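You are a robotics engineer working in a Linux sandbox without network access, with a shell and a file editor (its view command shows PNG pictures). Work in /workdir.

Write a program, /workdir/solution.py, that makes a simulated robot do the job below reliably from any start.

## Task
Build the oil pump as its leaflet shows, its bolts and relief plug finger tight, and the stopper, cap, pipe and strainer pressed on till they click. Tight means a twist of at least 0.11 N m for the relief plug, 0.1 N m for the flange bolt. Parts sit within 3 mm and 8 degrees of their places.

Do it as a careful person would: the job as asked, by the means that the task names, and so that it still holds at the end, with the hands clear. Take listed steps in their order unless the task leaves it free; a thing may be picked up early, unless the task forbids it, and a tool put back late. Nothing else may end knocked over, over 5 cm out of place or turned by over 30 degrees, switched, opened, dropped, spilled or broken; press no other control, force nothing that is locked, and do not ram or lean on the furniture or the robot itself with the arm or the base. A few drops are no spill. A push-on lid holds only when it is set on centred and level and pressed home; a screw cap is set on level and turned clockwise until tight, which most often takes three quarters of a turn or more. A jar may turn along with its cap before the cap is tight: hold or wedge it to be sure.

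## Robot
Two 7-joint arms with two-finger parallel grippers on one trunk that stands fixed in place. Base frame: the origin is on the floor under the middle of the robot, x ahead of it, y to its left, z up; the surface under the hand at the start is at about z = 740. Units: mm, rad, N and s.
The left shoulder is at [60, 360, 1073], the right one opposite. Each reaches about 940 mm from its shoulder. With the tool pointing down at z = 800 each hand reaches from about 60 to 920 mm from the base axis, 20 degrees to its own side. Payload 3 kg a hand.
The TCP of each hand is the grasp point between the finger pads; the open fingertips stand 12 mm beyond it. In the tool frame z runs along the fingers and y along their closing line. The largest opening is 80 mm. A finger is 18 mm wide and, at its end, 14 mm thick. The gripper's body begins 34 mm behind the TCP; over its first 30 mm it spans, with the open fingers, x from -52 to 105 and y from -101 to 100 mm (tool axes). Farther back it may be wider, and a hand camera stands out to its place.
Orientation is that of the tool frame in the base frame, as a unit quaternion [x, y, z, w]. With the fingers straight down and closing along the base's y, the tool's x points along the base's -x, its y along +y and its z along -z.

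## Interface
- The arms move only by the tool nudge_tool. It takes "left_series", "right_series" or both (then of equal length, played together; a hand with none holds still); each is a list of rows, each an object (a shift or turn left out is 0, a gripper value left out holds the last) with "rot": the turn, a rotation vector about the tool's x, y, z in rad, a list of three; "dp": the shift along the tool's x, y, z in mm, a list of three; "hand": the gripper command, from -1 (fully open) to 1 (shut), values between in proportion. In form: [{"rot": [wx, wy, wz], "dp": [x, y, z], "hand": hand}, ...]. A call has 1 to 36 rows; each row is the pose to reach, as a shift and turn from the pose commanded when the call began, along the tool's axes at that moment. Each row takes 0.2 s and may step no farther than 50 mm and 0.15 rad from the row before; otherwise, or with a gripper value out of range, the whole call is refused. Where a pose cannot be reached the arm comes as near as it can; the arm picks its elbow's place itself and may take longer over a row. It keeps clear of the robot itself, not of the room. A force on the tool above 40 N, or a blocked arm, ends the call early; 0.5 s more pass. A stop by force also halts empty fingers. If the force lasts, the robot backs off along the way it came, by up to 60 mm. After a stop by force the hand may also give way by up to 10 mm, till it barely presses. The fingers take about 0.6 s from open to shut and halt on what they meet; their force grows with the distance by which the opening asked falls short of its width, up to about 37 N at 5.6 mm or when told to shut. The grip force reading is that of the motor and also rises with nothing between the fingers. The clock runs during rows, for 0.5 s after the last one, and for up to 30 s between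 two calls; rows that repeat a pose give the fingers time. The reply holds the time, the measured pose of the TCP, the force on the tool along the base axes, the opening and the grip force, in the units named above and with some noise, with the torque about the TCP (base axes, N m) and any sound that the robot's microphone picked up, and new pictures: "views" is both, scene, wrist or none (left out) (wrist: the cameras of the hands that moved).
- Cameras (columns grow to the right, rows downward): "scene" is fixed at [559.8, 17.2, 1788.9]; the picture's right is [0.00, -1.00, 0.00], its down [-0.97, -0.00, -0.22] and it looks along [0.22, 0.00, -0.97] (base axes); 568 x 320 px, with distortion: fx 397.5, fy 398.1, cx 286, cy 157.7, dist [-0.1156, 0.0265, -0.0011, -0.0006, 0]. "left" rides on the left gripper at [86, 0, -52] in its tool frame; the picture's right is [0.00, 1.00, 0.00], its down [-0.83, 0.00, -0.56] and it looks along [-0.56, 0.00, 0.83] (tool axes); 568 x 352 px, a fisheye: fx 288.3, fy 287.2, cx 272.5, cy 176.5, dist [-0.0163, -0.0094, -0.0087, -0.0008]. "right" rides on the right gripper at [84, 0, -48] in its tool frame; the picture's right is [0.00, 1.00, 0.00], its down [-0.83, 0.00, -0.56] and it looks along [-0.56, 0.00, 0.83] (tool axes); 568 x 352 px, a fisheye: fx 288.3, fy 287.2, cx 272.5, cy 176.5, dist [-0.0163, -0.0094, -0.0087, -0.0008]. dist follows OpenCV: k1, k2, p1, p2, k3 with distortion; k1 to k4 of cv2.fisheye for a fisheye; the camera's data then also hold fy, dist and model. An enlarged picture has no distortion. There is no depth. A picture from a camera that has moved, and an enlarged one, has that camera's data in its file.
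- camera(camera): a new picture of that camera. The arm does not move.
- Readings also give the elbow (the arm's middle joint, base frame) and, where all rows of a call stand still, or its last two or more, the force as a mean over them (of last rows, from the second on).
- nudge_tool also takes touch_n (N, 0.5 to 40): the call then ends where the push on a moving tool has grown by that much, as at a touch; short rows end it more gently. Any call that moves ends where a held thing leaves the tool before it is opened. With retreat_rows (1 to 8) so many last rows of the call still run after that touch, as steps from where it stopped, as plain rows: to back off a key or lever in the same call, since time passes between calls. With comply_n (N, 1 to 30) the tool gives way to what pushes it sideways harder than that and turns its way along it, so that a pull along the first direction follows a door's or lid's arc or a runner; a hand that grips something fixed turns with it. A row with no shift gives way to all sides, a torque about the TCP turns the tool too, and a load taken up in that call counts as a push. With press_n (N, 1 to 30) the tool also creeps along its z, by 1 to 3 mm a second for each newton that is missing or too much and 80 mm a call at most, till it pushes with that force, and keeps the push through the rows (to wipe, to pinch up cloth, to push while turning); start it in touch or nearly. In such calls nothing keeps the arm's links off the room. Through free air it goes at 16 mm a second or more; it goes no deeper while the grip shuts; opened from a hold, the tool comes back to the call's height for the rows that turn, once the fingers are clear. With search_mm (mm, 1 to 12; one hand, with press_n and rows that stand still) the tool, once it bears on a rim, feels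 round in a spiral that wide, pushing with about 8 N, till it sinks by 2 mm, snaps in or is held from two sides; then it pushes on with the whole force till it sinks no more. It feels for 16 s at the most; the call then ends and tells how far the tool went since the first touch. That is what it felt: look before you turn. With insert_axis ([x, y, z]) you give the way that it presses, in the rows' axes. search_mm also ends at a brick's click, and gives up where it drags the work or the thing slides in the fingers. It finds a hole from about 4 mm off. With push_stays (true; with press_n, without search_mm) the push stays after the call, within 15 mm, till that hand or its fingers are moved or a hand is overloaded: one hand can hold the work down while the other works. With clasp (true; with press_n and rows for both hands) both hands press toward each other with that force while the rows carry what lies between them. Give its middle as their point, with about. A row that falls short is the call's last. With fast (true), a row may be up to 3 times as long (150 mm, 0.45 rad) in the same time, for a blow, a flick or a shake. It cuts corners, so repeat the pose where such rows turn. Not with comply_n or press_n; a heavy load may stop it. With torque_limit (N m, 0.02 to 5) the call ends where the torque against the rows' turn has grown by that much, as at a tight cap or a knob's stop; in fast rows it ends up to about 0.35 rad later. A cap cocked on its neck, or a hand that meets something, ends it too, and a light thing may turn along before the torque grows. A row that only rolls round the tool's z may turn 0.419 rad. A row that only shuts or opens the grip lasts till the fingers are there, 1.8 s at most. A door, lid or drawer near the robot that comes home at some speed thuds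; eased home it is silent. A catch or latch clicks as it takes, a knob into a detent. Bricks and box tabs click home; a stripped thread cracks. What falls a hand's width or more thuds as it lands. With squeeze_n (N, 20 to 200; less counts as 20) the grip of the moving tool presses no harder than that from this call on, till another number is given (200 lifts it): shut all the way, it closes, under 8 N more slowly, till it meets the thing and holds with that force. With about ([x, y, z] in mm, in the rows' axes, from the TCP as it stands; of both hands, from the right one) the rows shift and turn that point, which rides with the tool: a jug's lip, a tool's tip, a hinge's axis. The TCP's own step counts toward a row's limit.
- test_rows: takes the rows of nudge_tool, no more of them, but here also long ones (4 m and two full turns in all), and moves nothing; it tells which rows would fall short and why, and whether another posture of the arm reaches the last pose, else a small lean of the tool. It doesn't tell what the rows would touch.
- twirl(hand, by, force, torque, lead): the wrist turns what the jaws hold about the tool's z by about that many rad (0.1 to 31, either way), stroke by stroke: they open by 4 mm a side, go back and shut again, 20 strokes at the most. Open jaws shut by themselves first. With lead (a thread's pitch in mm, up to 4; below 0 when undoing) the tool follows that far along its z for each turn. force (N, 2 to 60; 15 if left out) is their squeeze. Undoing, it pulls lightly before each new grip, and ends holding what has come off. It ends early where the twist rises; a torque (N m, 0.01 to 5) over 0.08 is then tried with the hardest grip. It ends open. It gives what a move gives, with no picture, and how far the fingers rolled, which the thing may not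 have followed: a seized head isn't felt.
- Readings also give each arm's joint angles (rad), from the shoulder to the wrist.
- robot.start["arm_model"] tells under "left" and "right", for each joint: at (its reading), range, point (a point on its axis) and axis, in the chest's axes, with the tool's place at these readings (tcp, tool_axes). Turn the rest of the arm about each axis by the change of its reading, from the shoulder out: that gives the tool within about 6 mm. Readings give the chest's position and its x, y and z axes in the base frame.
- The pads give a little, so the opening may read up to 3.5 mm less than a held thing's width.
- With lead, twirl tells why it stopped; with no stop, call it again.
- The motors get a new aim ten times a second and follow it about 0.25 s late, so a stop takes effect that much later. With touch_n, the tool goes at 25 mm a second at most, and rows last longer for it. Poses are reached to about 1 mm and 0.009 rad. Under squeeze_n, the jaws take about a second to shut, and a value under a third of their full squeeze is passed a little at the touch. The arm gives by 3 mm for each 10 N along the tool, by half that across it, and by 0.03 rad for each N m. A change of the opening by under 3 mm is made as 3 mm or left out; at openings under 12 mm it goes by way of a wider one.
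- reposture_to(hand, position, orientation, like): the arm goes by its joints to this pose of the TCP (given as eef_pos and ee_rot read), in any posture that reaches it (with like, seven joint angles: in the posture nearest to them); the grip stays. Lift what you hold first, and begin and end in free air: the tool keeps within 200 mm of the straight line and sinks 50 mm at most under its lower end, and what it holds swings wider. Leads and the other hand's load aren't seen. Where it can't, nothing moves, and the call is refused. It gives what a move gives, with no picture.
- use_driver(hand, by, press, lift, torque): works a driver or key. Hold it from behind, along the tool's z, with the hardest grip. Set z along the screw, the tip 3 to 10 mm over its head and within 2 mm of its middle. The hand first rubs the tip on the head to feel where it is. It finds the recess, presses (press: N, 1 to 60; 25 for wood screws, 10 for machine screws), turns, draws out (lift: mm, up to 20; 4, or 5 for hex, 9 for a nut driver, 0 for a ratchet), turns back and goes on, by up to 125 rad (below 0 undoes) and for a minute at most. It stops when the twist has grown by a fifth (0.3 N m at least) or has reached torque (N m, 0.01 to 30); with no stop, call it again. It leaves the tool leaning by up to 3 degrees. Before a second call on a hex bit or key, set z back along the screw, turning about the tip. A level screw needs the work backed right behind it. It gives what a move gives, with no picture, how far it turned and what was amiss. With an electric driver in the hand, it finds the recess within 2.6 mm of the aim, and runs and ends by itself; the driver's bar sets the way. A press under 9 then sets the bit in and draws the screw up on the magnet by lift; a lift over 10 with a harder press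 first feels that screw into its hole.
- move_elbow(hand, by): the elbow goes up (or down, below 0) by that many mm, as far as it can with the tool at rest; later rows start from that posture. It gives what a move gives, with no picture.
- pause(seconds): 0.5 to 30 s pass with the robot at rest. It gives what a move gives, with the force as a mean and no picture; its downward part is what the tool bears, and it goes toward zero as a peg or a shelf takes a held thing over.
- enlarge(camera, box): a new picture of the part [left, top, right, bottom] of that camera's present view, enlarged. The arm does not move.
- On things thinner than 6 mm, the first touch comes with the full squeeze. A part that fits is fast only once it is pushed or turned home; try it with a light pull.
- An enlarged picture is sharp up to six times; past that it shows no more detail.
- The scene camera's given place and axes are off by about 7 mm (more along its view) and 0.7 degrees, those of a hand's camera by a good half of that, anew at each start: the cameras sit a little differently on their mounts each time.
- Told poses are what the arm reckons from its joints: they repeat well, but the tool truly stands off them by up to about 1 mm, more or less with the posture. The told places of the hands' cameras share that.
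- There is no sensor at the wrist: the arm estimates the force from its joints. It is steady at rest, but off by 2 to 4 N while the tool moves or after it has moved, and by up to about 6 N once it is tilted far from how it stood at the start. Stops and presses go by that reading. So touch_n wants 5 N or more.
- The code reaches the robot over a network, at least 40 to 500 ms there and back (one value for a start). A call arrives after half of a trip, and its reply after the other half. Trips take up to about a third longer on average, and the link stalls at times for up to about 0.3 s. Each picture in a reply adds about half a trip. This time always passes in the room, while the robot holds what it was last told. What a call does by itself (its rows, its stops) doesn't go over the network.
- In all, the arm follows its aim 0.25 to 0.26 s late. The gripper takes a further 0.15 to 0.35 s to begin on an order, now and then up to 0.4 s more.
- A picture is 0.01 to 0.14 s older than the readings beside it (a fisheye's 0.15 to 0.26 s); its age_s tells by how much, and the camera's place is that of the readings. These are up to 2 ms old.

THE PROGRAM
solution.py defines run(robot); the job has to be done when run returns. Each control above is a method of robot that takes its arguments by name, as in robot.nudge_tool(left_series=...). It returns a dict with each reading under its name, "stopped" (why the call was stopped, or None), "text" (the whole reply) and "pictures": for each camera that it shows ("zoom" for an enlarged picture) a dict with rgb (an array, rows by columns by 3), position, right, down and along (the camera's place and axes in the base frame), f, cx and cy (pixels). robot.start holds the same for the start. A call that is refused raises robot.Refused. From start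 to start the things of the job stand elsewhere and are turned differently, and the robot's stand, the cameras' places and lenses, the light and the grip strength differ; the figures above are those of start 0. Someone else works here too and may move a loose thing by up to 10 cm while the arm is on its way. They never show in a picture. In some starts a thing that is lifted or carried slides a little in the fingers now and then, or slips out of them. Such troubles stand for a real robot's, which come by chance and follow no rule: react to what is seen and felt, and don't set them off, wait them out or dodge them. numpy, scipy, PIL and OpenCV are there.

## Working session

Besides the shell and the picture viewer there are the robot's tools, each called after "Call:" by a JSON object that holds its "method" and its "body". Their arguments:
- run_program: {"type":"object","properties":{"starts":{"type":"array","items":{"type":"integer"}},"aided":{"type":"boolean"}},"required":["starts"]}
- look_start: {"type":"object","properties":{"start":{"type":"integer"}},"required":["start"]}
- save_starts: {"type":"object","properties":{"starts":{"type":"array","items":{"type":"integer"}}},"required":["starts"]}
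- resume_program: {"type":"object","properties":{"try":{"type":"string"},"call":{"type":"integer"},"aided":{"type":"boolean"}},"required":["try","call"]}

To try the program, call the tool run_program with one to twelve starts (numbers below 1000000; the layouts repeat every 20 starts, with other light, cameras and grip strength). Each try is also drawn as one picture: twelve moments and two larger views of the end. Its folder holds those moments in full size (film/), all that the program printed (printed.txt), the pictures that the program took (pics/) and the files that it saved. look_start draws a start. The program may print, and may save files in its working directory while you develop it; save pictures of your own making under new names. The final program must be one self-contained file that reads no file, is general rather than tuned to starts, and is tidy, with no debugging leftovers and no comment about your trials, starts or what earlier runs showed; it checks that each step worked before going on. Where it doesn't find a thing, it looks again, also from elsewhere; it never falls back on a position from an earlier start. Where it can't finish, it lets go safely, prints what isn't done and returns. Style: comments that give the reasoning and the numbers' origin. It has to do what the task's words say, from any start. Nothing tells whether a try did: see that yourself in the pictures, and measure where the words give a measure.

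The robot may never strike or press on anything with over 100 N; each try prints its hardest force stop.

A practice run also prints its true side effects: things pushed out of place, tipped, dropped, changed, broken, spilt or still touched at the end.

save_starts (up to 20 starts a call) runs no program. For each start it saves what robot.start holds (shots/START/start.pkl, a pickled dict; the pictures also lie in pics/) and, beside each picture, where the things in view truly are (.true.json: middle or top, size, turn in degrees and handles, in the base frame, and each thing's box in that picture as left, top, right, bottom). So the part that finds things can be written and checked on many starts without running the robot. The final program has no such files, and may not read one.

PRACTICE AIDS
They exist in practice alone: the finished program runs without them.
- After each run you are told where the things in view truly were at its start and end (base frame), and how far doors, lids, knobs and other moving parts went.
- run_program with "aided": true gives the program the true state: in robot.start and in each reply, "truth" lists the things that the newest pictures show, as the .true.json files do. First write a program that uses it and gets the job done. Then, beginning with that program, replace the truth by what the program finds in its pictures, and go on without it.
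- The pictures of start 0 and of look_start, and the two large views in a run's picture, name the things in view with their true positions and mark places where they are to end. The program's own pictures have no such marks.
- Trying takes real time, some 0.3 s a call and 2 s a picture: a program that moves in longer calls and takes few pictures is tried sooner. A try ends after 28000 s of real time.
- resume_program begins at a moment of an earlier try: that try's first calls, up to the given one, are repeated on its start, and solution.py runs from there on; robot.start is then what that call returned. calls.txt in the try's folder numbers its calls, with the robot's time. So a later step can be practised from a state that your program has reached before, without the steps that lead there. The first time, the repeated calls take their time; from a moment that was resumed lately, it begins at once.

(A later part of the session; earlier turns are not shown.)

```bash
            arm.grip(0, squeeze_n=200)
            shut, miss = arm.gap, arm.at - at
            # 210 degrees would end with the pads on the corners of a head that doesn't turn.
            stopped = arm.roll(start - 210, sink=part.pitch * 210 / 360, torque_limit=0.3)
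            prised = arm.gap > shut + 0.7
            DEBUG("  stroke", miss, shut, start - arm.yaw, arm.gap, arm.force, arm.reply[arm.side + "_torque"], arm.reply[arm.side + "_joint angles"][6], bool(stopped), TAIL(arm))
            arm.grip(part.width + 6)
            arm.shift(at + 16 * UP - arm.at, 2)
            start -= (start - arm.yaw) % 60 - 60 * ((start - arm.yaw) % 60 > 30)
        arm.roll(bearing)
        if not prised or part.pose.at[2] > seat[2] + 1.2:
            raise Trouble(f"the {part.name} doesn't come down tight")

    def mount(self, part):
        """Puts one part in for good, fetching it anew whenever it goes astray."""
        near = None if part.pose else vec(*part.seat)
        for _ in range(8):
            try:
                if near is not None and not (apart(near, vec(*part.seat)) < 30 and self.inspect(part)):
                    part.pose = None
                    self.find(part, near)
                if not part.entered:
                    self.bring(part)
                if part.joint == "thread":
                    self.tighten(part)
                elif part.joint != "loose":
                    self.press_home(part)
                return
            except Lost as lost:
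                print(f"{lost}; looking for it.")
                DEBUG("LOST", str(lost), lost.near)
                near = lost.near
        raise Trouble(f"the {part.name} keeps going astray")

    def clear_hands(self):
        """Puts back what is still held and takes both hands away."""
        for step in ([self.put_back] if self.holding else []) + [arm.park for arm in self.arms]:
            try:
                step()
            except Trouble as trouble:
                print(f"While clearing the hands: {trouble}.")


def run(robot):
    job, done = Job(robot), 0
    try:
        job.survey()
        for part in job.parts:
            job.mount(part)
            done += 1
        print("The pump is built.")
    except (Trouble, robot.Refused) as trouble:
        print(f"Stopped: {trouble}.  Not done: {', '.join(part.name for part in job.parts[done:])}.")
    job.clear_hands()
E
sed -i 's/^from scipy.optimize import least_squares/from scipy.ndimage import maximum_filter1d\nfrom scipy.optimize import least_squares/' dev/src/a_head.py
cat > dev/dbg.py <<'E'


# ---- development only
import pickle, time, os, traceback
np.set_printoptions(precision=1, suppress=True, linewidth=200)
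_out = open("out.txt", "w") if os.path.exists("solution.py") and os.getcwd() != "/workdir" else None
_calls = [0]; _t0 = time.time(); _spy = [None]
def DEBUG(*a):
    print(f"[{_calls[0]} {time.time()-_t0:.0f}s]", *[round(float(x), 2) if isinstance(x, (float, np.floating)) else x for x in a], file=_out, flush=True)
def TAIL(arm):
    t = arm.reply["text"].split("chest axes")[1].partition("\n")[2].strip()
    return re.sub(r"stops so far.*|; the commanded pose.*|\(\w+ hand\)", "", t).replace("\n", " ").strip()[:300]
def TRUTH(arm, part, pose):
    w = part.name.replace("flange ", "").replace("relief ", "").split()[0]
    c = arm.frame.of(part.middle(pose))
    ts = [t for t in (_spy[0].truth() if _spy[0] else []) if w in t["name"] and not (w == "plug" and "plunger" in t["name"])]
    if not ts: return ""
    t = min(ts, key=lambda t: np.linalg.norm(t["centre"] - c))
    return f"T{np.array(t['centre']) - c} {t['tilt']} {t['yaw']}"
class Spy:
    def __init__(self, robot):
        self.r = robot; self.start = robot.start; self.Refused = robot.Refused; self.log = open("texts.txt", "w")
        self.last = None; _spy[0] = self
    def truth(self):
        t = self.last
        return (t.get("things", []) if isinstance(t, dict) else t) or []
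    def __getattr__(self, name):
        def call(**k):
            r = getattr(self.r, name)(**k); _calls[0] += 1
            if name in ("camera", "enlarge"): self.last = r.get("truth", self.last)
            self.log.write(f"=== {_calls[0]} {name} { {a: (len(b) if a.endswith('series') else b) for a, b in k.items()} }\n{r['text']}\n"); self.log.flush()
            return r
        return call
def _enc(v): return ("Pose", v.at, v.axes) if isinstance(v, Pose) else v
def _dec(v): return Pose(*v[1:]) if isinstance(v, tuple) and len(v) == 3 and isinstance(v[0], str) else v
def save_state(name, job):
    arms = [{k: _enc(v) for k, v in a.__dict__.items() if k not in ("robot", "reply")} for a in job.arms]
    pickle.dump((_calls[0], arms, [(_enc(p.pose), p.entered) for p in job.parts], job.fixtures), open(f"state_{name}.pkl", "wb"))
    DEBUG("state", name)
def load_state(robot, path):
    job = Job.__new__(Job); job.parts = kit(); job.holding = None; job.arms = []
    _calls[0], arms, parts, job.fixtures = pickle.load(open(path, "rb"))
    for d in arms:
        a = Arm.__new__(Arm); a.__dict__.update({k: _dec(v) for k, v in d.items()}); a.robot = robot; a.settled = False
        if robot: a.read(robot.start)
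        job.arms.append(a)
    for p, (pose, entered) in zip(job.parts, parts): p.pose, p.entered = _dec(pose), entered
    return job
def dev_run(robot, resume=None, first=0, last=19, skip=(), hook=None):
    robot = Spy(robot); done = first
    job = load_state(robot, resume) if resume else Job(robot)
    try:
        if not resume:
            job.survey(); job.arms[0].settled = False; job.arms[0].settle(); save_state("0", job)
        if hook: hook(job)
        for k, part in enumerate(job.parts):
            if first <= k < last and k not in skip:
                job.mount(part); done = k + 1
                job.arms[0].settled = False; job.arms[0].settle(); save_state(str(done), job)
        DEBUG("BUILT")
    except Exception as e:
        DEBUG("FAILED", traceback.format_exc()[-900:]); print("FAILED", job.parts[min(done, 18)].name, e)
    job.clear_hands()
E
cat > dev/r_all.py <<'E'
def run(robot): dev_run(robot)
E
dev/build.sh dev/r_all.py; cat > dev/t11.py <<'E'
import sys,pickle,time; sys.path.insert(0,'/workdir/dev')
from sol import *
class R: pass
r=R(); r.start=pickle.load(open('shots/0/start.pkl','rb'))
job=Job(r)
for a in job.arms: a.rebase(Pose(vec(780,50,802)))
H=[(835,318),(835,240),(775,344),(720,344),(775,240),(775,292),(775,395),(695,-168),(835,-168),(720,240),(720,292),(668,240),(668,292),(720,395),(850,-272),(780,-295),(850,-326),(835,395),(690,-295)]
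for p,h in zip(job.parts,H): p.pose=Pose(vec(h[0]-780,h[1]-50,p.floor+p.height))
job.fixtures.append(block((-145,88),(157,378),TRAY))
if __name__=='__main__':
  for p in job.parts:
    job.plan(p); p.pose=Pose(vec(*p.seat)); p.entered=True
E
time python3 dev/t11.py
```

```text
[0 0s] short gear plan -19.87 left -30.0 4 [ 0.   0.  -4.4] 17.0 12 True [  0. -18.  20.] -30.0 4.0
[0 1s] long gear plan -23.47 left -10.0 4 [ 0.   0.  -9.4] 22.0 12 True [ 0. 18. 60.] -10.0 4.0
[0 1s] dowel 1 plan -12.06 left -10.0 12 [0.  0.  5.6] 8.0 8 True [  0. -51.  15.] -60.0 12.0
[0 2s] dowel 2 plan -18.45 left -10.0 4 [0.  0.  4.6] 8.0 8 True [ 0. 51. 15.] -90.0 4.0
[0 3s] relief plunger plan -9.86 left -10.0 15 [0.  0.  5.9] 8.0 14 True [  0. -96.  31.] -30.0 15.0
[0 3s] relief spring plan -9.71 left -10.0 15 [0.  0.  5.9] 8.0 12 True [  0. -96.  31.] -30.0 15.0
[0 4s] relief plug plan -9.72 left 0.0 15 [0.  0.  4.4] 9.5 19 True [  0.  -96.   40.5] -30.0 15.0Traceback (most recent call last):
  File "/workdir/dev/t11.py", line 12, in <module>
    job.plan(p); p.pose=Pose(vec(*p.seat)); p.entered=True
    ~~~~~~~~^^^
  File "/workdir/dev/sol.py", line 1092, in plan
    raise Trouble(f"the {part.name} lies where no hand can take it")
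sol.Trouble: the gasket lies where no hand can take it

real	0m4.281s
user	0m4.220s
sys	0m0.096s
```

```bash
cd /workdir && wc -l dev/src/*.py
```

```text
  103 dev/src/a_head.py
  168 dev/src/b_shapes.py
  187 dev/src/c_vision.py
  172 dev/src/d_arm.py
   55 dev/src/e_calib.py
  119 dev/src/f_kit.py
  178 dev/src/g_bench.py
  407 dev/src/h_job.py
 1389 total
```

```bash
cd /workdir && cat dev/src/a_head.py dev/src/b_shapes.py
```

```text
"""Builds the gear oil pump in the leaflet's order.

All lengths are in mm, angles in degrees, forces in N.  The kit's dimensions
were measured on enlarged pictures; where things stand is always taken from
the hand cameras, which are first calibrated on the pump body.
"""
import re
from dataclasses import dataclass, field
from functools import lru_cache
from itertools import product

import cv2
import numpy as np
from scipy.ndimage import maximum_filter1d
from scipy.optimize import least_squares
from scipy.spatial import ConvexHull
from scipy.spatial.transform import Rotation

UP = np.array([0.0, 0.0, 1.0])


class Trouble(Exception):
    """A step went wrong; the message says how."""


class Lost(Trouble):
    """A part isn't where it should be; it was last seen or held at near."""

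    def __init__(self, message, near):
        super().__init__(message)
        self.near = near


def vec(*values):
    return np.array(values, float)


def unit(v):
    return v / np.maximum(np.linalg.norm(v, axis=-1, keepdims=True), 1e-9)


def about_z(deg):
    c, s = np.cos(np.radians(deg)), np.sin(np.radians(deg))
    return np.array([[c, -s, 0], [s, c, 0], [0, 0, 1]])


def about_y(deg):
    c, s = np.cos(np.radians(deg)), np.sin(np.radians(deg))
    return np.array([[c, 0, s], [0, 1, 0], [-s, 0, c]])


def heading(deg):
    return about_z(deg)[:, 0]


def apart(a, b):
    """The level distance between two points."""
    return np.hypot(*(a[:2] - b[:2]))


def wrap(deg, period=360.0):
    return (deg + period / 2) % period - period / 2


@dataclass
class Pose:
    """Where a thing is: the middle of its top, and its axes."""
    at: np.ndarray
    axes: np.ndarray = field(default_factory=lambda: np.eye(3))

    def of(self, points):
        return np.asarray(points, float) @ self.axes.T + self.at

    def local(self, points):
        return (np.asarray(points, float) - self.at) @ self.axes

    def carry(self, inner):
        """A pose given in this one's frame, in the outer frame."""
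        return Pose(self.of(inner.at), self.axes @ inner.axes)

    def seen_from(self, frame):
        return Pose(frame.local(self.at), frame.axes.T @ self.axes)

    def shifted(self, way):
        return Pose(self.at + way, self.axes)

    def moved(self, step):
        """Shifted by step[:3] and turned by step[3:] (rad) in base axes."""
        return Pose(self.at + step[:3], Rotation.from_rotvec(step[3:]).as_matrix() @ self.axes)

    @property
    def yaw(self):
        return np.degrees(np.arctan2(self.axes[1, 0], self.axes[0, 0]))

    @property
    def lean(self):
        return np.degrees(np.arccos(np.clip(self.axes[2, 2], -1, 1)))

    @property
    def leans_to(self):
        return np.degrees(np.arctan2(self.axes[1, 2], self.axes[0, 2]))


# ------------------------------------------------------------------ shapes
# A shape is a set of edge points with their directions, in a frame whose
# origin is the middle of the thing's top.

def ring(radius, z, centre=(0, 0)):
    a = np.linspace(0, 2 * np.pi, int(np.clip(5 * radius, 24, 60)), endpoint=False)
    c, s = np.cos(a), np.sin(a)
    return np.column_stack([centre[0] + radius * c, centre[1] + radius * s, z + 0 * a, -s, c, 0 * a])


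def line(a, b, spacing=1.5):
    a, b = np.asarray(a, float), np.asarray(b, float)
    n = max(1, int(np.linalg.norm(b - a) / spacing))
    share = (np.arange(n)[:, None] + 0.5) / n
    return np.hstack([a + share * (b - a), np.tile(unit(b - a), (n, 1))])


def loop(corners, z, spacing=1.5):
    pts = [(x, y, z) for x, y in corners]
    return np.vstack([line(a, b, spacing) for a, b in zip(pts, pts[1:] + pts[:1])])


def toothed(count, half_tooth):
    """Outline with one tooth towards -y; half_tooth is (radius, half width), root first."""
    tooth = [(-w, -r) for r, w in half_tooth] + [(w, -r) for r, w in half_tooth[::-1]]
    return np.vstack([np.array(tooth) @ about_z(360 * k / count)[:2, :2].T for k in range(count)])


def hexagon(across_flats):
    """Flats towards +y and -y."""
    a = np.radians(np.arange(0, 360, 60))
    return across_flats / np.sqrt(3) * np.column_stack([np.cos(a), np.sin(a)])


class Turned:
    """A round part: (radius, z) corners from the top down, with an optional
    bore (rim radius, radius), a prism (outline, top z, bottom z) and the outline of its crown."""

    def __init__(self, profile, colour, bore=None, prism=None, period=None, crown=None):
        self.profile = np.array(profile, float)
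        self.colour, self.bore, self.prism, self.period = colour, bore, prism, period
        self.length = -self.profile[-1, 1]
        corners = list(profile)
        edges = [ring(r, z) for r, z in profile if not (prism and prism[2] <= z <= prism[1] + 1)]
        if crown is not None:
            edges.append(loop(crown, 0))
        if bore:
            edges += [ring(bore[0], 0), ring(bore[1], bore[1] - bore[0])]
        if prism:
            outline, top, bottom = prism
            reach = np.linalg.norm(outline, axis=1)
            corners += [(reach.max(), top), (reach.max(), bottom)]
            edges += [loop(outline, top), loop(outline, bottom, 3)]
            edges += [line((*p, top), (*p, bottom), 4) for p in outline[reach > reach.max() - 0.1]]
            rim = loop(outline, 0, 0.2)
            self.rim = np.arctan2(rim[:, 1], rim[:, 0]), np.hypot(rim[:, 0], rim[:, 1])
        self.corners = np.array(corners, float)
        self.radius = self.corners[:, 0].max()
        self.fixed = np.vstack(edges)
        depths = np.arange(0.5, self.length, 3)
        radii = np.interp(depths, -self.profile[:, 1], self.profile[:, 0])
        flank = [ring(r, -d)[::2, :3] for r, d in zip(radii, depths)]
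        self.skin = np.vstack([self.fixed[:, :3], *flank, (0, 0, -self.length)])
        # Points within the material, where the pictures should show its colour.
        self.core = np.vstack([ring((r + (bore[1] if bore else 0)) / 2, -d)[::3, :3] for r, d in zip(radii, depths)])

    def leans(self):
        """The angles from upright at which it can lie on a flat: sides of its hull that are under its middle."""
        points = np.vstack([self.corners, self.corners * (-1, 1)])
        hull, found = ConvexHull(points), []
        for ends, (nx, nz, _) in zip(hull.simplices, hull.equations):
            along = (points[ends] - (0, -self.length / 2)) @ (-nz, nx)
            if nx > 0.1 and np.ptp(along) > 6 and along.min() < 4 and along.max() > -4:
                found.append(np.degrees(np.arctan2(nx, -nz)))
        return found

    def holds(self, p):
        """Whether points lie more than 0.15 mm inside the material."""
        r, z = np.hypot(p[..., 0], p[..., 1]) + 0.15, p[..., 2]
        inside = (r < np.interp(-z, -self.profile[:, 1], self.profile[:, 0])) & (z < -0.15) & (z > 0.15 - self.length)
        if self.prism:
            rim = np.interp(np.arctan2(p[..., 1], p[..., 0]), *self.rim, period=2 * np.pi)
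            inside |= (r < rim) & (z < self.prism[1] - 0.15) & (z > self.prism[2] + 0.15)
        if self.bore:
            inside &= r - 0.3 > np.maximum(self.bore[1], self.bore[0] + z)
        return inside

    def edges(self, eye):
        """The corners and the flanks' outlines that can be seen from eye."""
        found = [self.fixed]
        for (r, z0), (r1, z1) in zip(self.profile, self.profile[1:]):
            if r == r1 and z0 - z1 > 2 and np.hypot(*eye[:2]) > r:
                side = np.arccos(r / np.hypot(*eye[:2]))
                for a in np.arctan2(eye[1], eye[0]) + vec(-side, side):
                    x, y = r * np.cos(a), r * np.sin(a)
                    found.append(line((x, y, z0), (x, y, z1), max(0.8, (z0 - z1) / 20)))
        e = np.vstack(found)
        sight = e[:, None, :3] + unit(eye - e[:, :3])[:, None] * np.geomspace(0.5, 70, 22)[:, None]
        return e[~self.holds(sight).any(1)]


class Plate:
    """The body's top, the gasket or the cover: one outline, different holes."""
    radius = 66
    _quarter = [(33, 59.5), (38, 57), (41.4, 51.5), (51.4, 4)]
    _half = _quarter + [(x, -y) for x, y in _quarter[::-1]]
    outline = _half + [(-x, y) for x, y in _half[::-1]]

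    def __init__(self, colour, length, holes, period=180, face_z=0.0, hole_drop=0.0, lobes=0.0, raised=()):
        self.colour, self.length, self.period = colour, length, period
        edges = [loop(self.outline, face_z, 3), *raised] + [ring(r, face_z - hole_drop, c) for c, r in holes]
        for y in (-GEAR_OFFSET, GEAR_OFFSET) if lobes else ():
            lobe = ring(lobes, face_z, (0, y))
            edges.append(lobe[lobe[:, 1] * y > 0])
        self.fixed = np.vstack(edges)
        self.core = np.array([(x, y, face_z) for x in (-35, -28, 28, 35) for y in (-36, -28, -20, 20, 28, 36)], float)
        underside = [loop(share * np.array(self.outline), -length, 8)[:, :3] for share in (1, 0.75, 0.5, 0.25)]
        self.skin = np.vstack([self.fixed[:, :3], *underside])

    def leans(self):
        return []

    def edges(self, eye):
        return self.fixed


# The pump's frame: origin in the middle of the body's top, y from the relief
# tower towards the long gear, x towards the outlet.
GEAR_OFFSET = 18
BOLT_HOLES = [(-30, 48), (30, -48), (30, 48), (-30, -48)]     # crosswise, as a flange is tightened
DOWEL_HOLES = [(0, -51), (0, 51)]
OUTLET, INLET, TOWER = (38, 0), (-38, 0), (0, -96)
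TABLE_Z = 740                                                 # given with the job
MAT, RAILS, BASE, TRAY, TOWER_TOP = -50, -42, -40, -36, 20.5    # levels in the pump's frame


def plate_holes(bolt, dowel, port=None):
    return ([(c, bolt) for c in BOLT_HOLES] + [(c, dowel) for c in DOWEL_HOLES]
            + [(c, port) for c in (OUTLET, INLET) if port])


GEAR_TEETH = toothed(9, [(12.6, 1.7), (17.8, 2.3), (21.4, 0.8)])
BOSS = [(12 * np.cos(a), 12 * np.sin(a) + np.sign(np.sin(a)) * GEAR_OFFSET)
        for a in np.radians(np.r_[0.1:180:22.47, 180.1:360:22.47])]
BODY = Plate("pale", 40, plate_holes(4.2, 4.1, 7.95), hole_drop=0.5, lobes=22.7)
TOWER_SHAPE = Turned([(13.4, 0), (14, -0.6), (14, -14)], "pale", bore=(8.4, 7.2))
GASKET = Plate("cyan", 2, plate_holes(4.7, 4.3, 7.9), lobes=22)
COVER = Plate("pale", 26, plate_holes(4.5, 4.2), period=360, face_z=-14,
              raised=[loop(BOSS, 0), ring(6.3, 0, (0, GEAR_OFFSET)), ring(5.9, -11, OUTLET), ring(7.9, -11, INLET)])
LONG_GEAR = Turned([(5, 0), (6, -1), (6, -91), (5, -92)], "pale", prism=(GEAR_TEETH, -60, -82), period=40)
SHORT_GEAR = Turned([(5, 0), (6, -1), (6, -51), (5, -52)], "pale", prism=(GEAR_TEETH, -20, -42), period=40)
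DOWEL = Turned([(3, 0), (4, -1), (4, -20), (3, -21)], "dark")
PLUNGER = Turned([(5.9, 0), (7, -1.1), (7, -21), (6, -22)], "yellow")
SPRING = Turned([(5.6, 0), (6.1, -0.7), (6.1, -22.3), (5.6, -23)], "green", bore=(4.4, 4.2))
PLUG = Turned([(8.8, 0), (8.8, -11), (11.5, -12), (11.5, -14), (7, -14.1), (7, -20)], "yellow",
              prism=(hexagon(19), -0.6, -11), period=60, crown=hexagon(17.8))
BOLT = Turned([(5.9, 0), (5.9, -8.8), (8.5, -9.4), (8.5, -11), (4, -11.1), (4, -36)], "yellow",
              prism=(hexagon(13), -0.6, -8.8), period=60, crown=hexagon(11.8))
STOPPER = Turned([(7.9, 0), (9, -1.1), (9, -12), (5.8, -12.1), (5.8, -19)], "red")
COLLAR = Turned([(10.4, 0), (11, -0.6), (11, -10)], "yellow", bore=(7.2, 6.2))
SPROCKET = Turned([(18, 0), (18, -11)], "dark", bore=(7.1, 6.2),
                  prism=(toothed(18, [(18.2, 1.8), (21.7, 0.7)]), 0, -11), period=20)
CAP = Turned([(9, 0), (10, -1), (10, -3), (10, -14)], "yellow")
PIPE = Turned([(6.6, 0), (7.7, -1.1), (7.7, -57), (10.5, -57.1), (10.5, -59.5), (7.7, -59.6), (7.7, -68)],
              "pale", bore=(5.3, 5.2))
STRAINER = Turned([(21.4, 0), (22.4, -1), (22.4, -8), (22.4, -11), (11, -11.1), (11, -23)], "pale")
```

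```bash
cd /workdir && cat dev/src/c_vision.py dev/src/d_arm.py dev/src/e_calib.py
```

```text
# ------------------------------------------------------------------ vision

def ramp(value, low, high):
    return np.clip((value - low) / (high - low), 0, 1)


def colour_share(rgb, colour):
    """How well pixels (0 to 255) pass for one of the kit's colours, 0 to 1."""
    hue, sat, val = np.moveaxis(cv2.cvtColor(np.float32(rgb) / 255, cv2.COLOR_RGB2HSV), -1, 0)
    if colour == "pale":
        return ramp(sat, 0.38, 0.25) * ramp(val, 0.15, 0.3)
    if colour == "dark":
        return ramp(val, 0.55, 0.3) * ramp(sat * val, 0.1, 0.06)
    middle, width = {"red": (0, 18), "yellow": (46, 20), "green": (135, 30), "cyan": (190, 18)}[colour]
    least = 0.36 if colour == "green" else 0.18        # the mat is green too, but duller than the spring
    return ramp(abs(wrap(hue - middle)), width + 10, width) * ramp(sat, least, least + 0.14)


class View:
    """One picture, placed in a frame; fix corrects the told camera (shift, then turn, in its own axes)."""

    def __init__(self, picture, fix, frame):
        self.picture = picture
        u, _, vt = np.linalg.svd(np.column_stack([picture[k] for k in ("right", "down", "along")]))
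        self.told = Pose(np.array(picture["position"], float), u @ vt).seen_from(frame)
        self.rgb = np.float32(picture["rgb"])
        self.soft = cv2.GaussianBlur(self.rgb, (0, 0), 0.8)
        self.correct(fix)

    def correct(self, fix):
        self.camera = self.told.carry(Pose(np.zeros(3)).moved(fix))
        return self

    def pixels(self, points):
        return lens(self.picture, self.camera.local(points))

    def shows(self, px, margin=1):
        return ((px > margin) & (px < np.array(self.rgb.shape[1::-1]) - 1 - margin)).all(-1)

    def sample(self, px, image=None):
        px = np.float32(px)
        return cv2.remap(self.soft if image is None else image, px[..., 0], px[..., 1],
                         cv2.INTER_LINEAR, borderMode=cv2.BORDER_REPLICATE)

    def per_mm(self, point):
        return self.picture["f"] / np.linalg.norm(point - self.camera.at)

    def layers(self, corner, size, z, colour):
        """The picture laid onto a level square, one pixel a mm, rows along x: edge directions
        (as doubled angles, so that light on dark counts like dark on light) and the colour's share."""
        x, y = np.meshgrid(corner[0] + np.arange(size), corner[1] + np.arange(size), indexing="ij")
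        px = self.pixels(np.stack([x, y, np.full(x.shape, z)], -1))
        blur = 0.35 * self.per_mm(vec(x.mean(), y.mean(), z))
        plan = self.sample(px, cv2.GaussianBlur(self.rgb, (0, 0), blur))
        gx, gy = np.gradient(plan, axis=(0, 1))
        xx, yy, xy = (cv2.GaussianBlur(g.sum(2), (0, 0), 0.7) for g in (gx * gx, gy * gy, gx * gy))
        strength = xx + yy + 150            # slopes under 12 grey levels a mm count for little
        layers = np.dstack([(xx - yy) / strength, 2 * xy / strength, colour_share(plan, colour)])
        return np.float32(layers * self.shows(px)[..., None])

    def seek_edges(self, edges, reach):
        """Looks across each edge point for the nearest strong change of colour.
        Gives where it lies, the direction of the search and whether there is one."""
        px = self.pixels(edges[:, :3])
        if not len(px):
            return px, px, np.zeros(0, bool)
        along = unit(self.pixels(edges[:, :3] + 0.1 * edges[:, 3:]) - px)
        across = along[:, ::-1] * (-1, 1)
        steps = np.arange(-reach - 1, reach + 1.1, 0.5)
        track = px[:, None] + steps[:, None] * across[:, None]
        strips = [self.sample(track + k * along[:, None]) for k in (-1, 0, 1)]
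        mean = sum(strips) / 3
        slope = np.linalg.norm(mean[:, 2:] - mean[:, :-2], axis=2)
        sideways = np.linalg.norm(strips[2] - strips[0], axis=2)[:, 2:-2] / 2
        a, b, c, steps = slope[:, :-2], slope[:, 1:-1], slope[:, 2:], steps[2:-2]
        # An edge is a peak of the slope, above the grain, that runs within 30 degrees of the model's.
        peak = (b >= a) & (b >= c) & (b > 4) & (sideways < 0.6 * b)
        row, k = np.arange(len(px)), np.argmax(peak * b * np.exp(-1.5 * (steps / reach) ** 2), 1)
        a, b, c = a[row, k], b[row, k], c[row, k]
        offset = steps[k] + 0.25 * (a - c) / np.minimum(a - 2 * b + c, -1e-3)
        found = peak[row, k] & self.shows(px, reach)
        return px + (offset * found)[:, None] * across, across, found


def lens(picture, local):
    """Pixels of points in the camera's axes, for a fisheye or an enlarged picture."""
    if picture.get("model") == "fisheye":
        r = np.maximum(np.hypot(local[..., 0], local[..., 1]), 1e-6)
        angle = np.minimum(np.arctan2(r, local[..., 2]), 1.3)
        scale = angle * np.polyval([*picture["dist"][3::-1], 1], angle ** 2) / r
    else:
        scale = 1 / np.maximum(local[..., 2], 1)
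    focal = vec(picture["f"], picture.get("fy", picture["f"]))
    return local[..., :2] * scale[..., None] * focal + (picture["cx"], picture["cy"])


def visible(view, shape, pose, depth):
    """The edges that the shape shows in this pose, down to depth below its top."""
    e = shape.edges(pose.local(view.camera.at))
    e = e[e[:, 2] > -depth - 0.3]
    return np.hstack([pose.of(e[:, :3]), e[:, 3:] @ pose.axes.T])


def scan(view, shape, poses, half, depth=np.inf, count=1):
    """Slides the shape, as it looks in each of the poses, up to half (mm) either way on the level.
    Gives the best places as (score, pose)."""
    eye, middle = view.camera.at, np.round(np.mean([p.at[:2] for p in poses], 0))
    pad = int(max(shape.radius, shape.length * 0.7)) + 16
    layers, scores = {}, []
    for pose in poses:
        edges, core = visible(view, shape, pose, depth), pose.of(shape.core[shape.core[:, 2] > -depth])
        level = 2 * round(np.median(edges[:, 2]) / 2)
        if level not in layers:
            layers[level] = view.layers(middle - half - pad, 2 * (half + pad) + 1, level, shape.colour)

        def flat(p):
            return (eye + (p - eye) * (level - eye[2]) / (p[:, 2:] - eye[2]))[:, :2] - middle + pad

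        def cells(p):
            return tuple(np.clip(np.round(p), 0, 2 * pad).astype(int).T)
        # What lies far off the level would shift against the rest as the shape slides.
        edges, core = edges[abs(edges[:, 2] - level) < 15], core[abs(core[:, 2] - level) < 15]
        at = flat(edges[:, :3])
        dx, dy = unit(flat(edges[:, :3] + 0.1 * edges[:, 3:]) - at).T
        doubled = np.column_stack([dy * dy - dx * dx, -2 * dx * dy, 0 * dx])
        # Every direction weighs about the same, or any long straight edge would pass for a lying pin.
        weight = 1 / (len(at) / 20 + (np.maximum(doubled @ doubled.T, 0) ** 2).sum(1))
        around = (at + 3 * unit(at - at.mean(0)))[ConvexHull(at).vertices]
        stencil = np.zeros((2 * pad + 1, 2 * pad + 1, 3), np.float32)
        np.add.at(stencil, cells(at), doubled * weight[:, None] / weight.sum())
        np.add.at(stencil, cells(flat(core)), vec(0, 0, 0.5 / len(core)))
        np.add.at(stencil, cells(around), vec(0, 0, -0.25 / len(around)))
        scores.append(cv2.matchTemplate(layers[level], stencil, cv2.TM_CCORR))
    best, which = np.max(scores, 0), np.argmax(scores, 0)
    places = []
    for _ in range(count):
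        i, j = np.unravel_index(np.argmax(best), best.shape)
        pose = poses[which[i, j]]
        places.append((best[i, j], pose.shifted((i - half, j - half, 0))))
        cv2.circle(best, (int(j), int(i)), max(12, int(shape.radius)), -1, -1)
    return places


def fit(views, shape, pose, free, depth=np.inf, reaches=(2.0, 1.2, 0.7, 0.4)):
    """Moves the shape onto the edges of the pictures.  free lists the coordinates that may
    change (0 to 2 shifts, 3 to 5 turns); reaches are the search widths in mm.
    Gives the share of the shape's edges that the pictures bear out, and the pose."""
    basis = np.diag([1, 1, 1, *[1 / shape.radius] * 3])[list(free)]
    for reach in reaches:
        pairs = []
        for view in views:
            e = visible(view, shape, pose, depth)
            seen, across, found = view.seek_edges(e, max(1.5, reach * view.per_mm(pose.at)))
            pairs.append((view, pose.local(e[found, :3]), seen[found], across[found]))

        def misses(x):
            now = pose.moved(x @ basis)
            return np.concatenate([((v.pixels(now.of(p)) - seen) * across).sum(1) / v.per_mm(pose.at)
                                   for v, p, seen, across in pairs] + [0.05 * x])
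        pose = pose.moved(least_squares(misses, np.zeros(len(basis)), loss="cauchy", f_scale=reach / 3,
                                        max_nfev=12).x @ basis)
    return support(views, shape, pose, depth), pose


def best(scored):
    """The entry with the highest first member."""
    return max(scored, key=lambda entry: entry[0])


def support(views, shape, pose, depth=np.inf):
    """Share of the edges that lie within 0.3 mm (0.7 pixels at least) of one in the pictures."""
    hits = []
    for view in views:
        e = visible(view, shape, pose, depth)
        near = max(0.7, 0.3 * view.per_mm(pose.at))
        seen, _, found = view.seek_edges(e, near + 1)
        hits.append(found & (np.linalg.norm(seen - view.pixels(e[:, :3]), axis=1) < near))
    hits = np.concatenate(hits)
    return hits.mean() if len(hits) else 0.0


def tint(view, shape, pose, depth=np.inf):
    """How much of the shape's inside has its colour in the picture."""
    px = view.pixels(pose.of(shape.core[shape.core[:, 2] > -depth]))
    return (colour_share(view.sample(px[None]), shape.colour) * view.shows(px)).mean()


# ------------------------------------------------------------------ arms

def attitude(yaw, tilt):
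    """Tool axes: fingers down, the camera looking towards yaw, then the fingertips swung
    that way by tilt.  The pads stay vertical, so upright parts can be held at any tilt."""
    return about_z(yaw) @ about_y(-tilt) @ np.diag([-1.0, 1, -1])


def finger_drop(tilt):
    """How far the lowest corner of a finger (12 beyond the TCP, 18 wide) lies under the TCP."""
    return 12 * np.cos(np.radians(tilt)) + 9 * abs(np.sin(np.radians(tilt)))


def grip_order(gap):
    return {} if gap is None else dict(hand=float(np.clip(1 - gap / 40, -1, 1)))


class Arm:
    """One arm with its camera.  It reckons in the base frame at first, and after its calibration in
    the pump's frame as its own joints and camera measure it, which takes out their steady errors."""

    def __init__(self, robot, side):
        self.robot, self.side = robot, side
        self.outward = 1 if side == "left" else -1
        model = robot.start["arm_model"][side]
        shoulder, elbow, wrist, last = np.array(model["point"])[[1, 3, 5, 6]]
        self.shoulder = shoulder + robot.start["chest position"]
        self.stretch = np.linalg.norm(elbow - shoulder) + np.linalg.norm(wrist - elbow)
        self.wrist_aside = np.linalg.norm(np.cross(wrist - last, model["axis"][6]))
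        self.wrist_back = abs((wrist - model["tcp"]) @ model["axis"][6])
        self.frame, self.fix = Pose(np.zeros(3)), np.zeros(6)
        self.clicked, self.settled = False, True
        self.read(robot.start)
        self.wide = robot.start["pictures"][side]
        self.mount = View(self.wide, self.fix, self.frame).told.seen_from(self.tool)

    def rebase(self, frame):
        self.frame, self.shoulder = frame, frame.local(self.frame.of(self.shoulder))
        self.read(self.reply)

    def read(self, reply):
        def get(name):
            return np.array(reply[f"{self.side}_{name}"], float)
        self.tool = Pose(get("eef_pos"), Rotation.from_quat(get("ee_rot")).as_matrix()).seen_from(self.frame)
        self.gap, self.force, axes = float(get("finger_gap")), get("wrist_force") @ self.frame.axes, self.tool.axes
        # The last joint tells which way round the hand has come to its yaw.
        rough = self.bearing(self.at) + self.outward * np.degrees(get("joint angles")[6])
        self.yaw = rough + wrap(np.degrees(np.arctan2(-axes[0, 1], axes[1, 1])) - rough)
        self.tilt = np.degrees(np.arctan2(axes[:, 2] @ heading(self.yaw), -axes[2, 2]))
        self.clicked |= bool(re.search("heard.*(snap|click)", reply.get("text", "")))
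        self.reply = reply
        return reply

    @property
    def at(self):
        return self.tool.at.copy()

    def bearing(self, point):
        return np.degrees(np.arctan2(*(point - self.shoulder)[1::-1]))

    def spare_reach(self, at, yaw, tilt):
        """How far the arm is from being stretched; negative where the wrist can't turn so far."""
        if not -105 < self.outward * (self.bearing(at) - yaw) < 190:      # the last joint's range, less 15 degrees
            return -1.0
        along = attitude(yaw, tilt)[:, 2]
        v = at - self.wrist_back * along - self.shoulder
        return self.stretch - np.hypot(np.linalg.norm(np.cross(v, along)) - self.wrist_aside, v @ along)

    def send(self, rows, **options):
        self.settled = False
        return self.read(self.robot.nudge_tool(**{f"{self.side}_series": rows}, **options))

    def turn_to(self, yaw, tilt):
        return Rotation.from_matrix(self.tool.axes.T @ attitude(yaw, tilt)).as_rotvec()

    def follow(self, stations, gap=None, step=40, **options):
        """Moves through stations (x, y, z, yaw, tilt) at step mm a row.  Gives why it was stopped, or None."""
        path = [np.r_[self.at, self.yaw, self.tilt]]
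        for station in stations:
            way = station - path[-1]
            count = int(max(np.linalg.norm(way[:3]) / step, np.hypot(*way[3:]) / 8.2)) + 1     # 0.15 rad a row
            path += list(np.linspace(path[-1], station, count + 1)[1:])
        # Twenty rows to a call keep its turn under half a circle, where a rotation vector is unambiguous.
        for chunk in np.array_split(path[1:], (len(path) + 18) // 20):
            rows = [dict(dp=self.tool.local(p[:3]).tolist(), rot=self.turn_to(*p[3:]).tolist(), **grip_order(gap))
                    for p in chunk]
            first = np.array(rows[0]["rot"])        # longer than planned if the tool stands askew
            lead_in = np.linspace(0, 1, int(np.linalg.norm(first) / 0.149) + 2)[1:-1]
            reply = self.send([dict(rot=(share * first).tolist()) for share in lead_in] + rows, **options)
            if reply["stopped"] or "out of reach" in reply["text"]:
                break
        return reply["stopped"]

    def move(self, at, yaw=None, tilt=None, **options):
        return self.follow([np.r_[at, self.yaw if yaw is None else yaw, self.tilt if tilt is None else tilt]],
                           **options)

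    def go(self, at, yaw=None, tilt=None, **options):
        """A straight move through free air that has to arrive."""
        for _ in range(2):
            stopped = self.move(at, yaw, tilt, **options)
            if not stopped and np.linalg.norm(self.at - at) < 6:
                return
        raise Trouble(f"the {self.side} hand didn't get to {np.round(at)}: {stopped or 'out of reach'}")

    def park(self):
        """Goes up, then aside to where neither the other arm nor its camera's view is hindered."""
        rest = self.frame.local(vec(620, 300 * self.outward, 960))
        if apart(self.at, rest) > 10:
            self.go(vec(*self.at[:2], max(self.at[2], rest[2] - 30)))
            self.go(rest, -self.frame.yaw, 0, gap=80)

    def shift(self, way, count=1, **options):
        """Shifts the tool's aim, whatever load holds the tool itself off it."""
        return self.send([dict(dp=(share * way @ self.tool.axes).tolist())
                          for share in np.linspace(0, 1, count + 1)[1:]], **options)["stopped"]

    def roll(self, yaw, sink=0.0, **options):
        """Rolls about the tool's own axis, at the 0.419 rad a row that this allows, and sinks along it."""
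        turn = np.radians(self.yaw - yaw)
        return self.send([dict(rot=[0, 0, share * turn], dp=[0, 0, share * sink])
                          for share in np.linspace(0, 1, int(abs(turn) / 0.418) + 2)[1:]], **options)["stopped"]

    def trim(self, at, yaw, tilt, tolerance=0.45):
        """Small corrections until the tool stands within the tolerance.  Friction in the joints
        leaves it some 0.3 mm off its aim at random, so only part of each error is taken up."""
        for attempt in range(4):
            miss, turn = at - self.at, self.turn_to(yaw, tilt)
            if np.hypot(*miss[:2]) < tolerance + 0.08 * attempt and abs(miss[2]) < 1 and np.linalg.norm(turn) < 0.01:
                return
            gain = 0.9 if np.linalg.norm(miss) > 1.5 else 0.6
            self.send([dict(dp=(gain * miss @ self.tool.axes).tolist(), rot=(0.6 * turn).tolist())])

    def grip(self, gap, **options):
        self.send([grip_order(gap)] * 2, **options)

    def push(self, force, down_to):
        """Presses straight down in small steps until there is a click, the force is reached or
        the TCP is down to that height.  The arm gives outward as well as upward (0.12 mm/N), which
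        would cock a pin in its hole, so each step also draws back and takes up any side force."""
        start, idle, outward = self.at, self.force, heading(self.bearing(self.at))
        for _ in range(24):
            load = self.force - idle
            DEBUG("    push", self.at - start, load)
            if self.clicked or load[2] > force or self.at[2] < down_to:
                break
            side = 0.7 * (start - self.at + 0.15 * load) - 0.45 * outward
            if self.shift(vec(*side[:2], -1.8)):
                break

    def settle(self):
        """The arm follows its aim 0.25 s late and a picture is up to 0.26 s older than its
        camera's told place, so the half second at the end of a move isn't enough."""
        if not self.settled:
            self.read(self.robot.pause(seconds=0.5))
        self.settled = True

    def look(self):
        self.settle()
        return View(self.robot.camera(camera=self.side)["pictures"][self.side], self.fix, self.frame)

    def zoom(self, point, half):
        """An enlarged picture of what lies within half (mm) of point."""
        self.settle()
        local = self.tool.carry(self.mount).carry(Pose(np.zeros(3)).moved(self.fix)).local(point)
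        size = np.array(self.wide["rgb"].shape[1::-1])
        reach = np.clip(self.wide["f"] * half / np.linalg.norm(local), 30, 170)
        middle = np.clip(lens(self.wide, local), reach, size - reach)
        box = [int(v) for v in (*(middle - reach), *(middle + reach))]
        return View(self.robot.enlarge(camera=self.side, box=box)["pictures"]["zoom"], self.fix, self.frame)


# ------------------------------------------------------------------ calibration

def find_body(arm):
    """Searches the table for the body's top.  The camera may sit 15 mm off along its view,
    which makes the top seem that much higher or lower."""
    for x, y in ((650, 100), (650, 250), (600, 0), (480, 200)):
        arm.go(vec(x, y * arm.outward, 1020), 0, 0)
        view = arm.look()
        guesses = [Pose(vec(x + 60, (y - 50) * arm.outward, TABLE_Z + 62 + dz), about_z(yaw))
                   for dz in range(-20, 21, 10) for yaw in range(-90, 90, 5)]
        share, pose = best(fit([view], BODY, p, (0, 1, 2, 5), reaches=(3, 2, 1.5))
                           for _, p in scan(view, BODY, guesses, 220, count=3))
        DEBUG("body", share, pose.at, pose.yaw)
        if share > 0.75:
            return pose
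    raise Trouble("the pump body isn't in sight")


def calibrate(arm, rough):
    """Finds the camera's true mounting and the pump's pose together, from pictures of the
    body's top with the hand turned (for the offset across the tool) and tilted (along it)."""
    bearing = arm.bearing(rough.at)
    near = rough.at - heading(bearing) * max(20, apart(rough.at, arm.shoulder) - 780)
    guesses = [Pose(rough.at + UP * dz, about_z(rough.yaw + turn)) for dz in range(-38, 39, 2) for turn in (-2, 0, 2)]
    sightings = []
    for turn, tilt, ahead in ((0, 0, 0), (-75, 0, 0), (0, 25, 60), (0, -15, -30), (75, 0, 0), (150, 0, 0)):
        yaw = bearing - arm.outward * turn
        arm.go(near + heading(bearing) * ahead + UP * (90 + tilt), yaw, tilt)
        view = arm.zoom(rough.at, 82)
        share, seen = fit([view], BODY, scan(view, BODY, guesses, 30)[0][1], range(6), reaches=(2.5, 1.5, 1, 0.7))
        if share > 0.55:
            edges = visible(view, BODY, seen, np.inf)
            px, across, found = view.seek_edges(edges, 3)
            sightings.append((view, seen.local(edges[found, :3]), px[found], across[found]))
    if len(sightings) < 5:
        raise Trouble(f"the {arm.side} camera doesn't show the pump body clearly")

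    def misses(x):
        pump = Pose(x[6:9], about_z(x[9]))
        return np.concatenate([((v.correct(x[:6]).pixels(pump.of(p)) - px) * across).sum(1)
                               for v, p, px, across in sightings])
    x = np.r_[arm.fix, rough.at, rough.yaw]
    for loss in ("soft_l1", "cauchy"):
        result = least_squares(misses, x, loss=loss, x_scale=[1, 1, 1, 0.01, 0.01, 0.01, 1, 1, 1, 1])
        x = result.x
    if np.median(abs(result.fun)) > 1:
        raise Trouble(f"the {arm.side} camera's pictures of the pump body disagree")
    arm.fix = x[:6]
    # The top is the same both ways round: the relief tower tells the ends apart.
    view = arm.look()
    ends = [Pose(x[6:9], about_z(wrap(x[9] + turn))) for turn in (0, 180)]
    arm.rebase(max(ends, key=lambda end: support([view], TOWER_SHAPE, Pose(end.of((*TOWER, TOWER_TOP))))))
    DEBUG("calib", arm.side, arm.fix[:3], np.degrees(arm.fix[3:]), arm.frame.at, arm.frame.yaw, len(sightings), np.median(abs(result.fun)))
```

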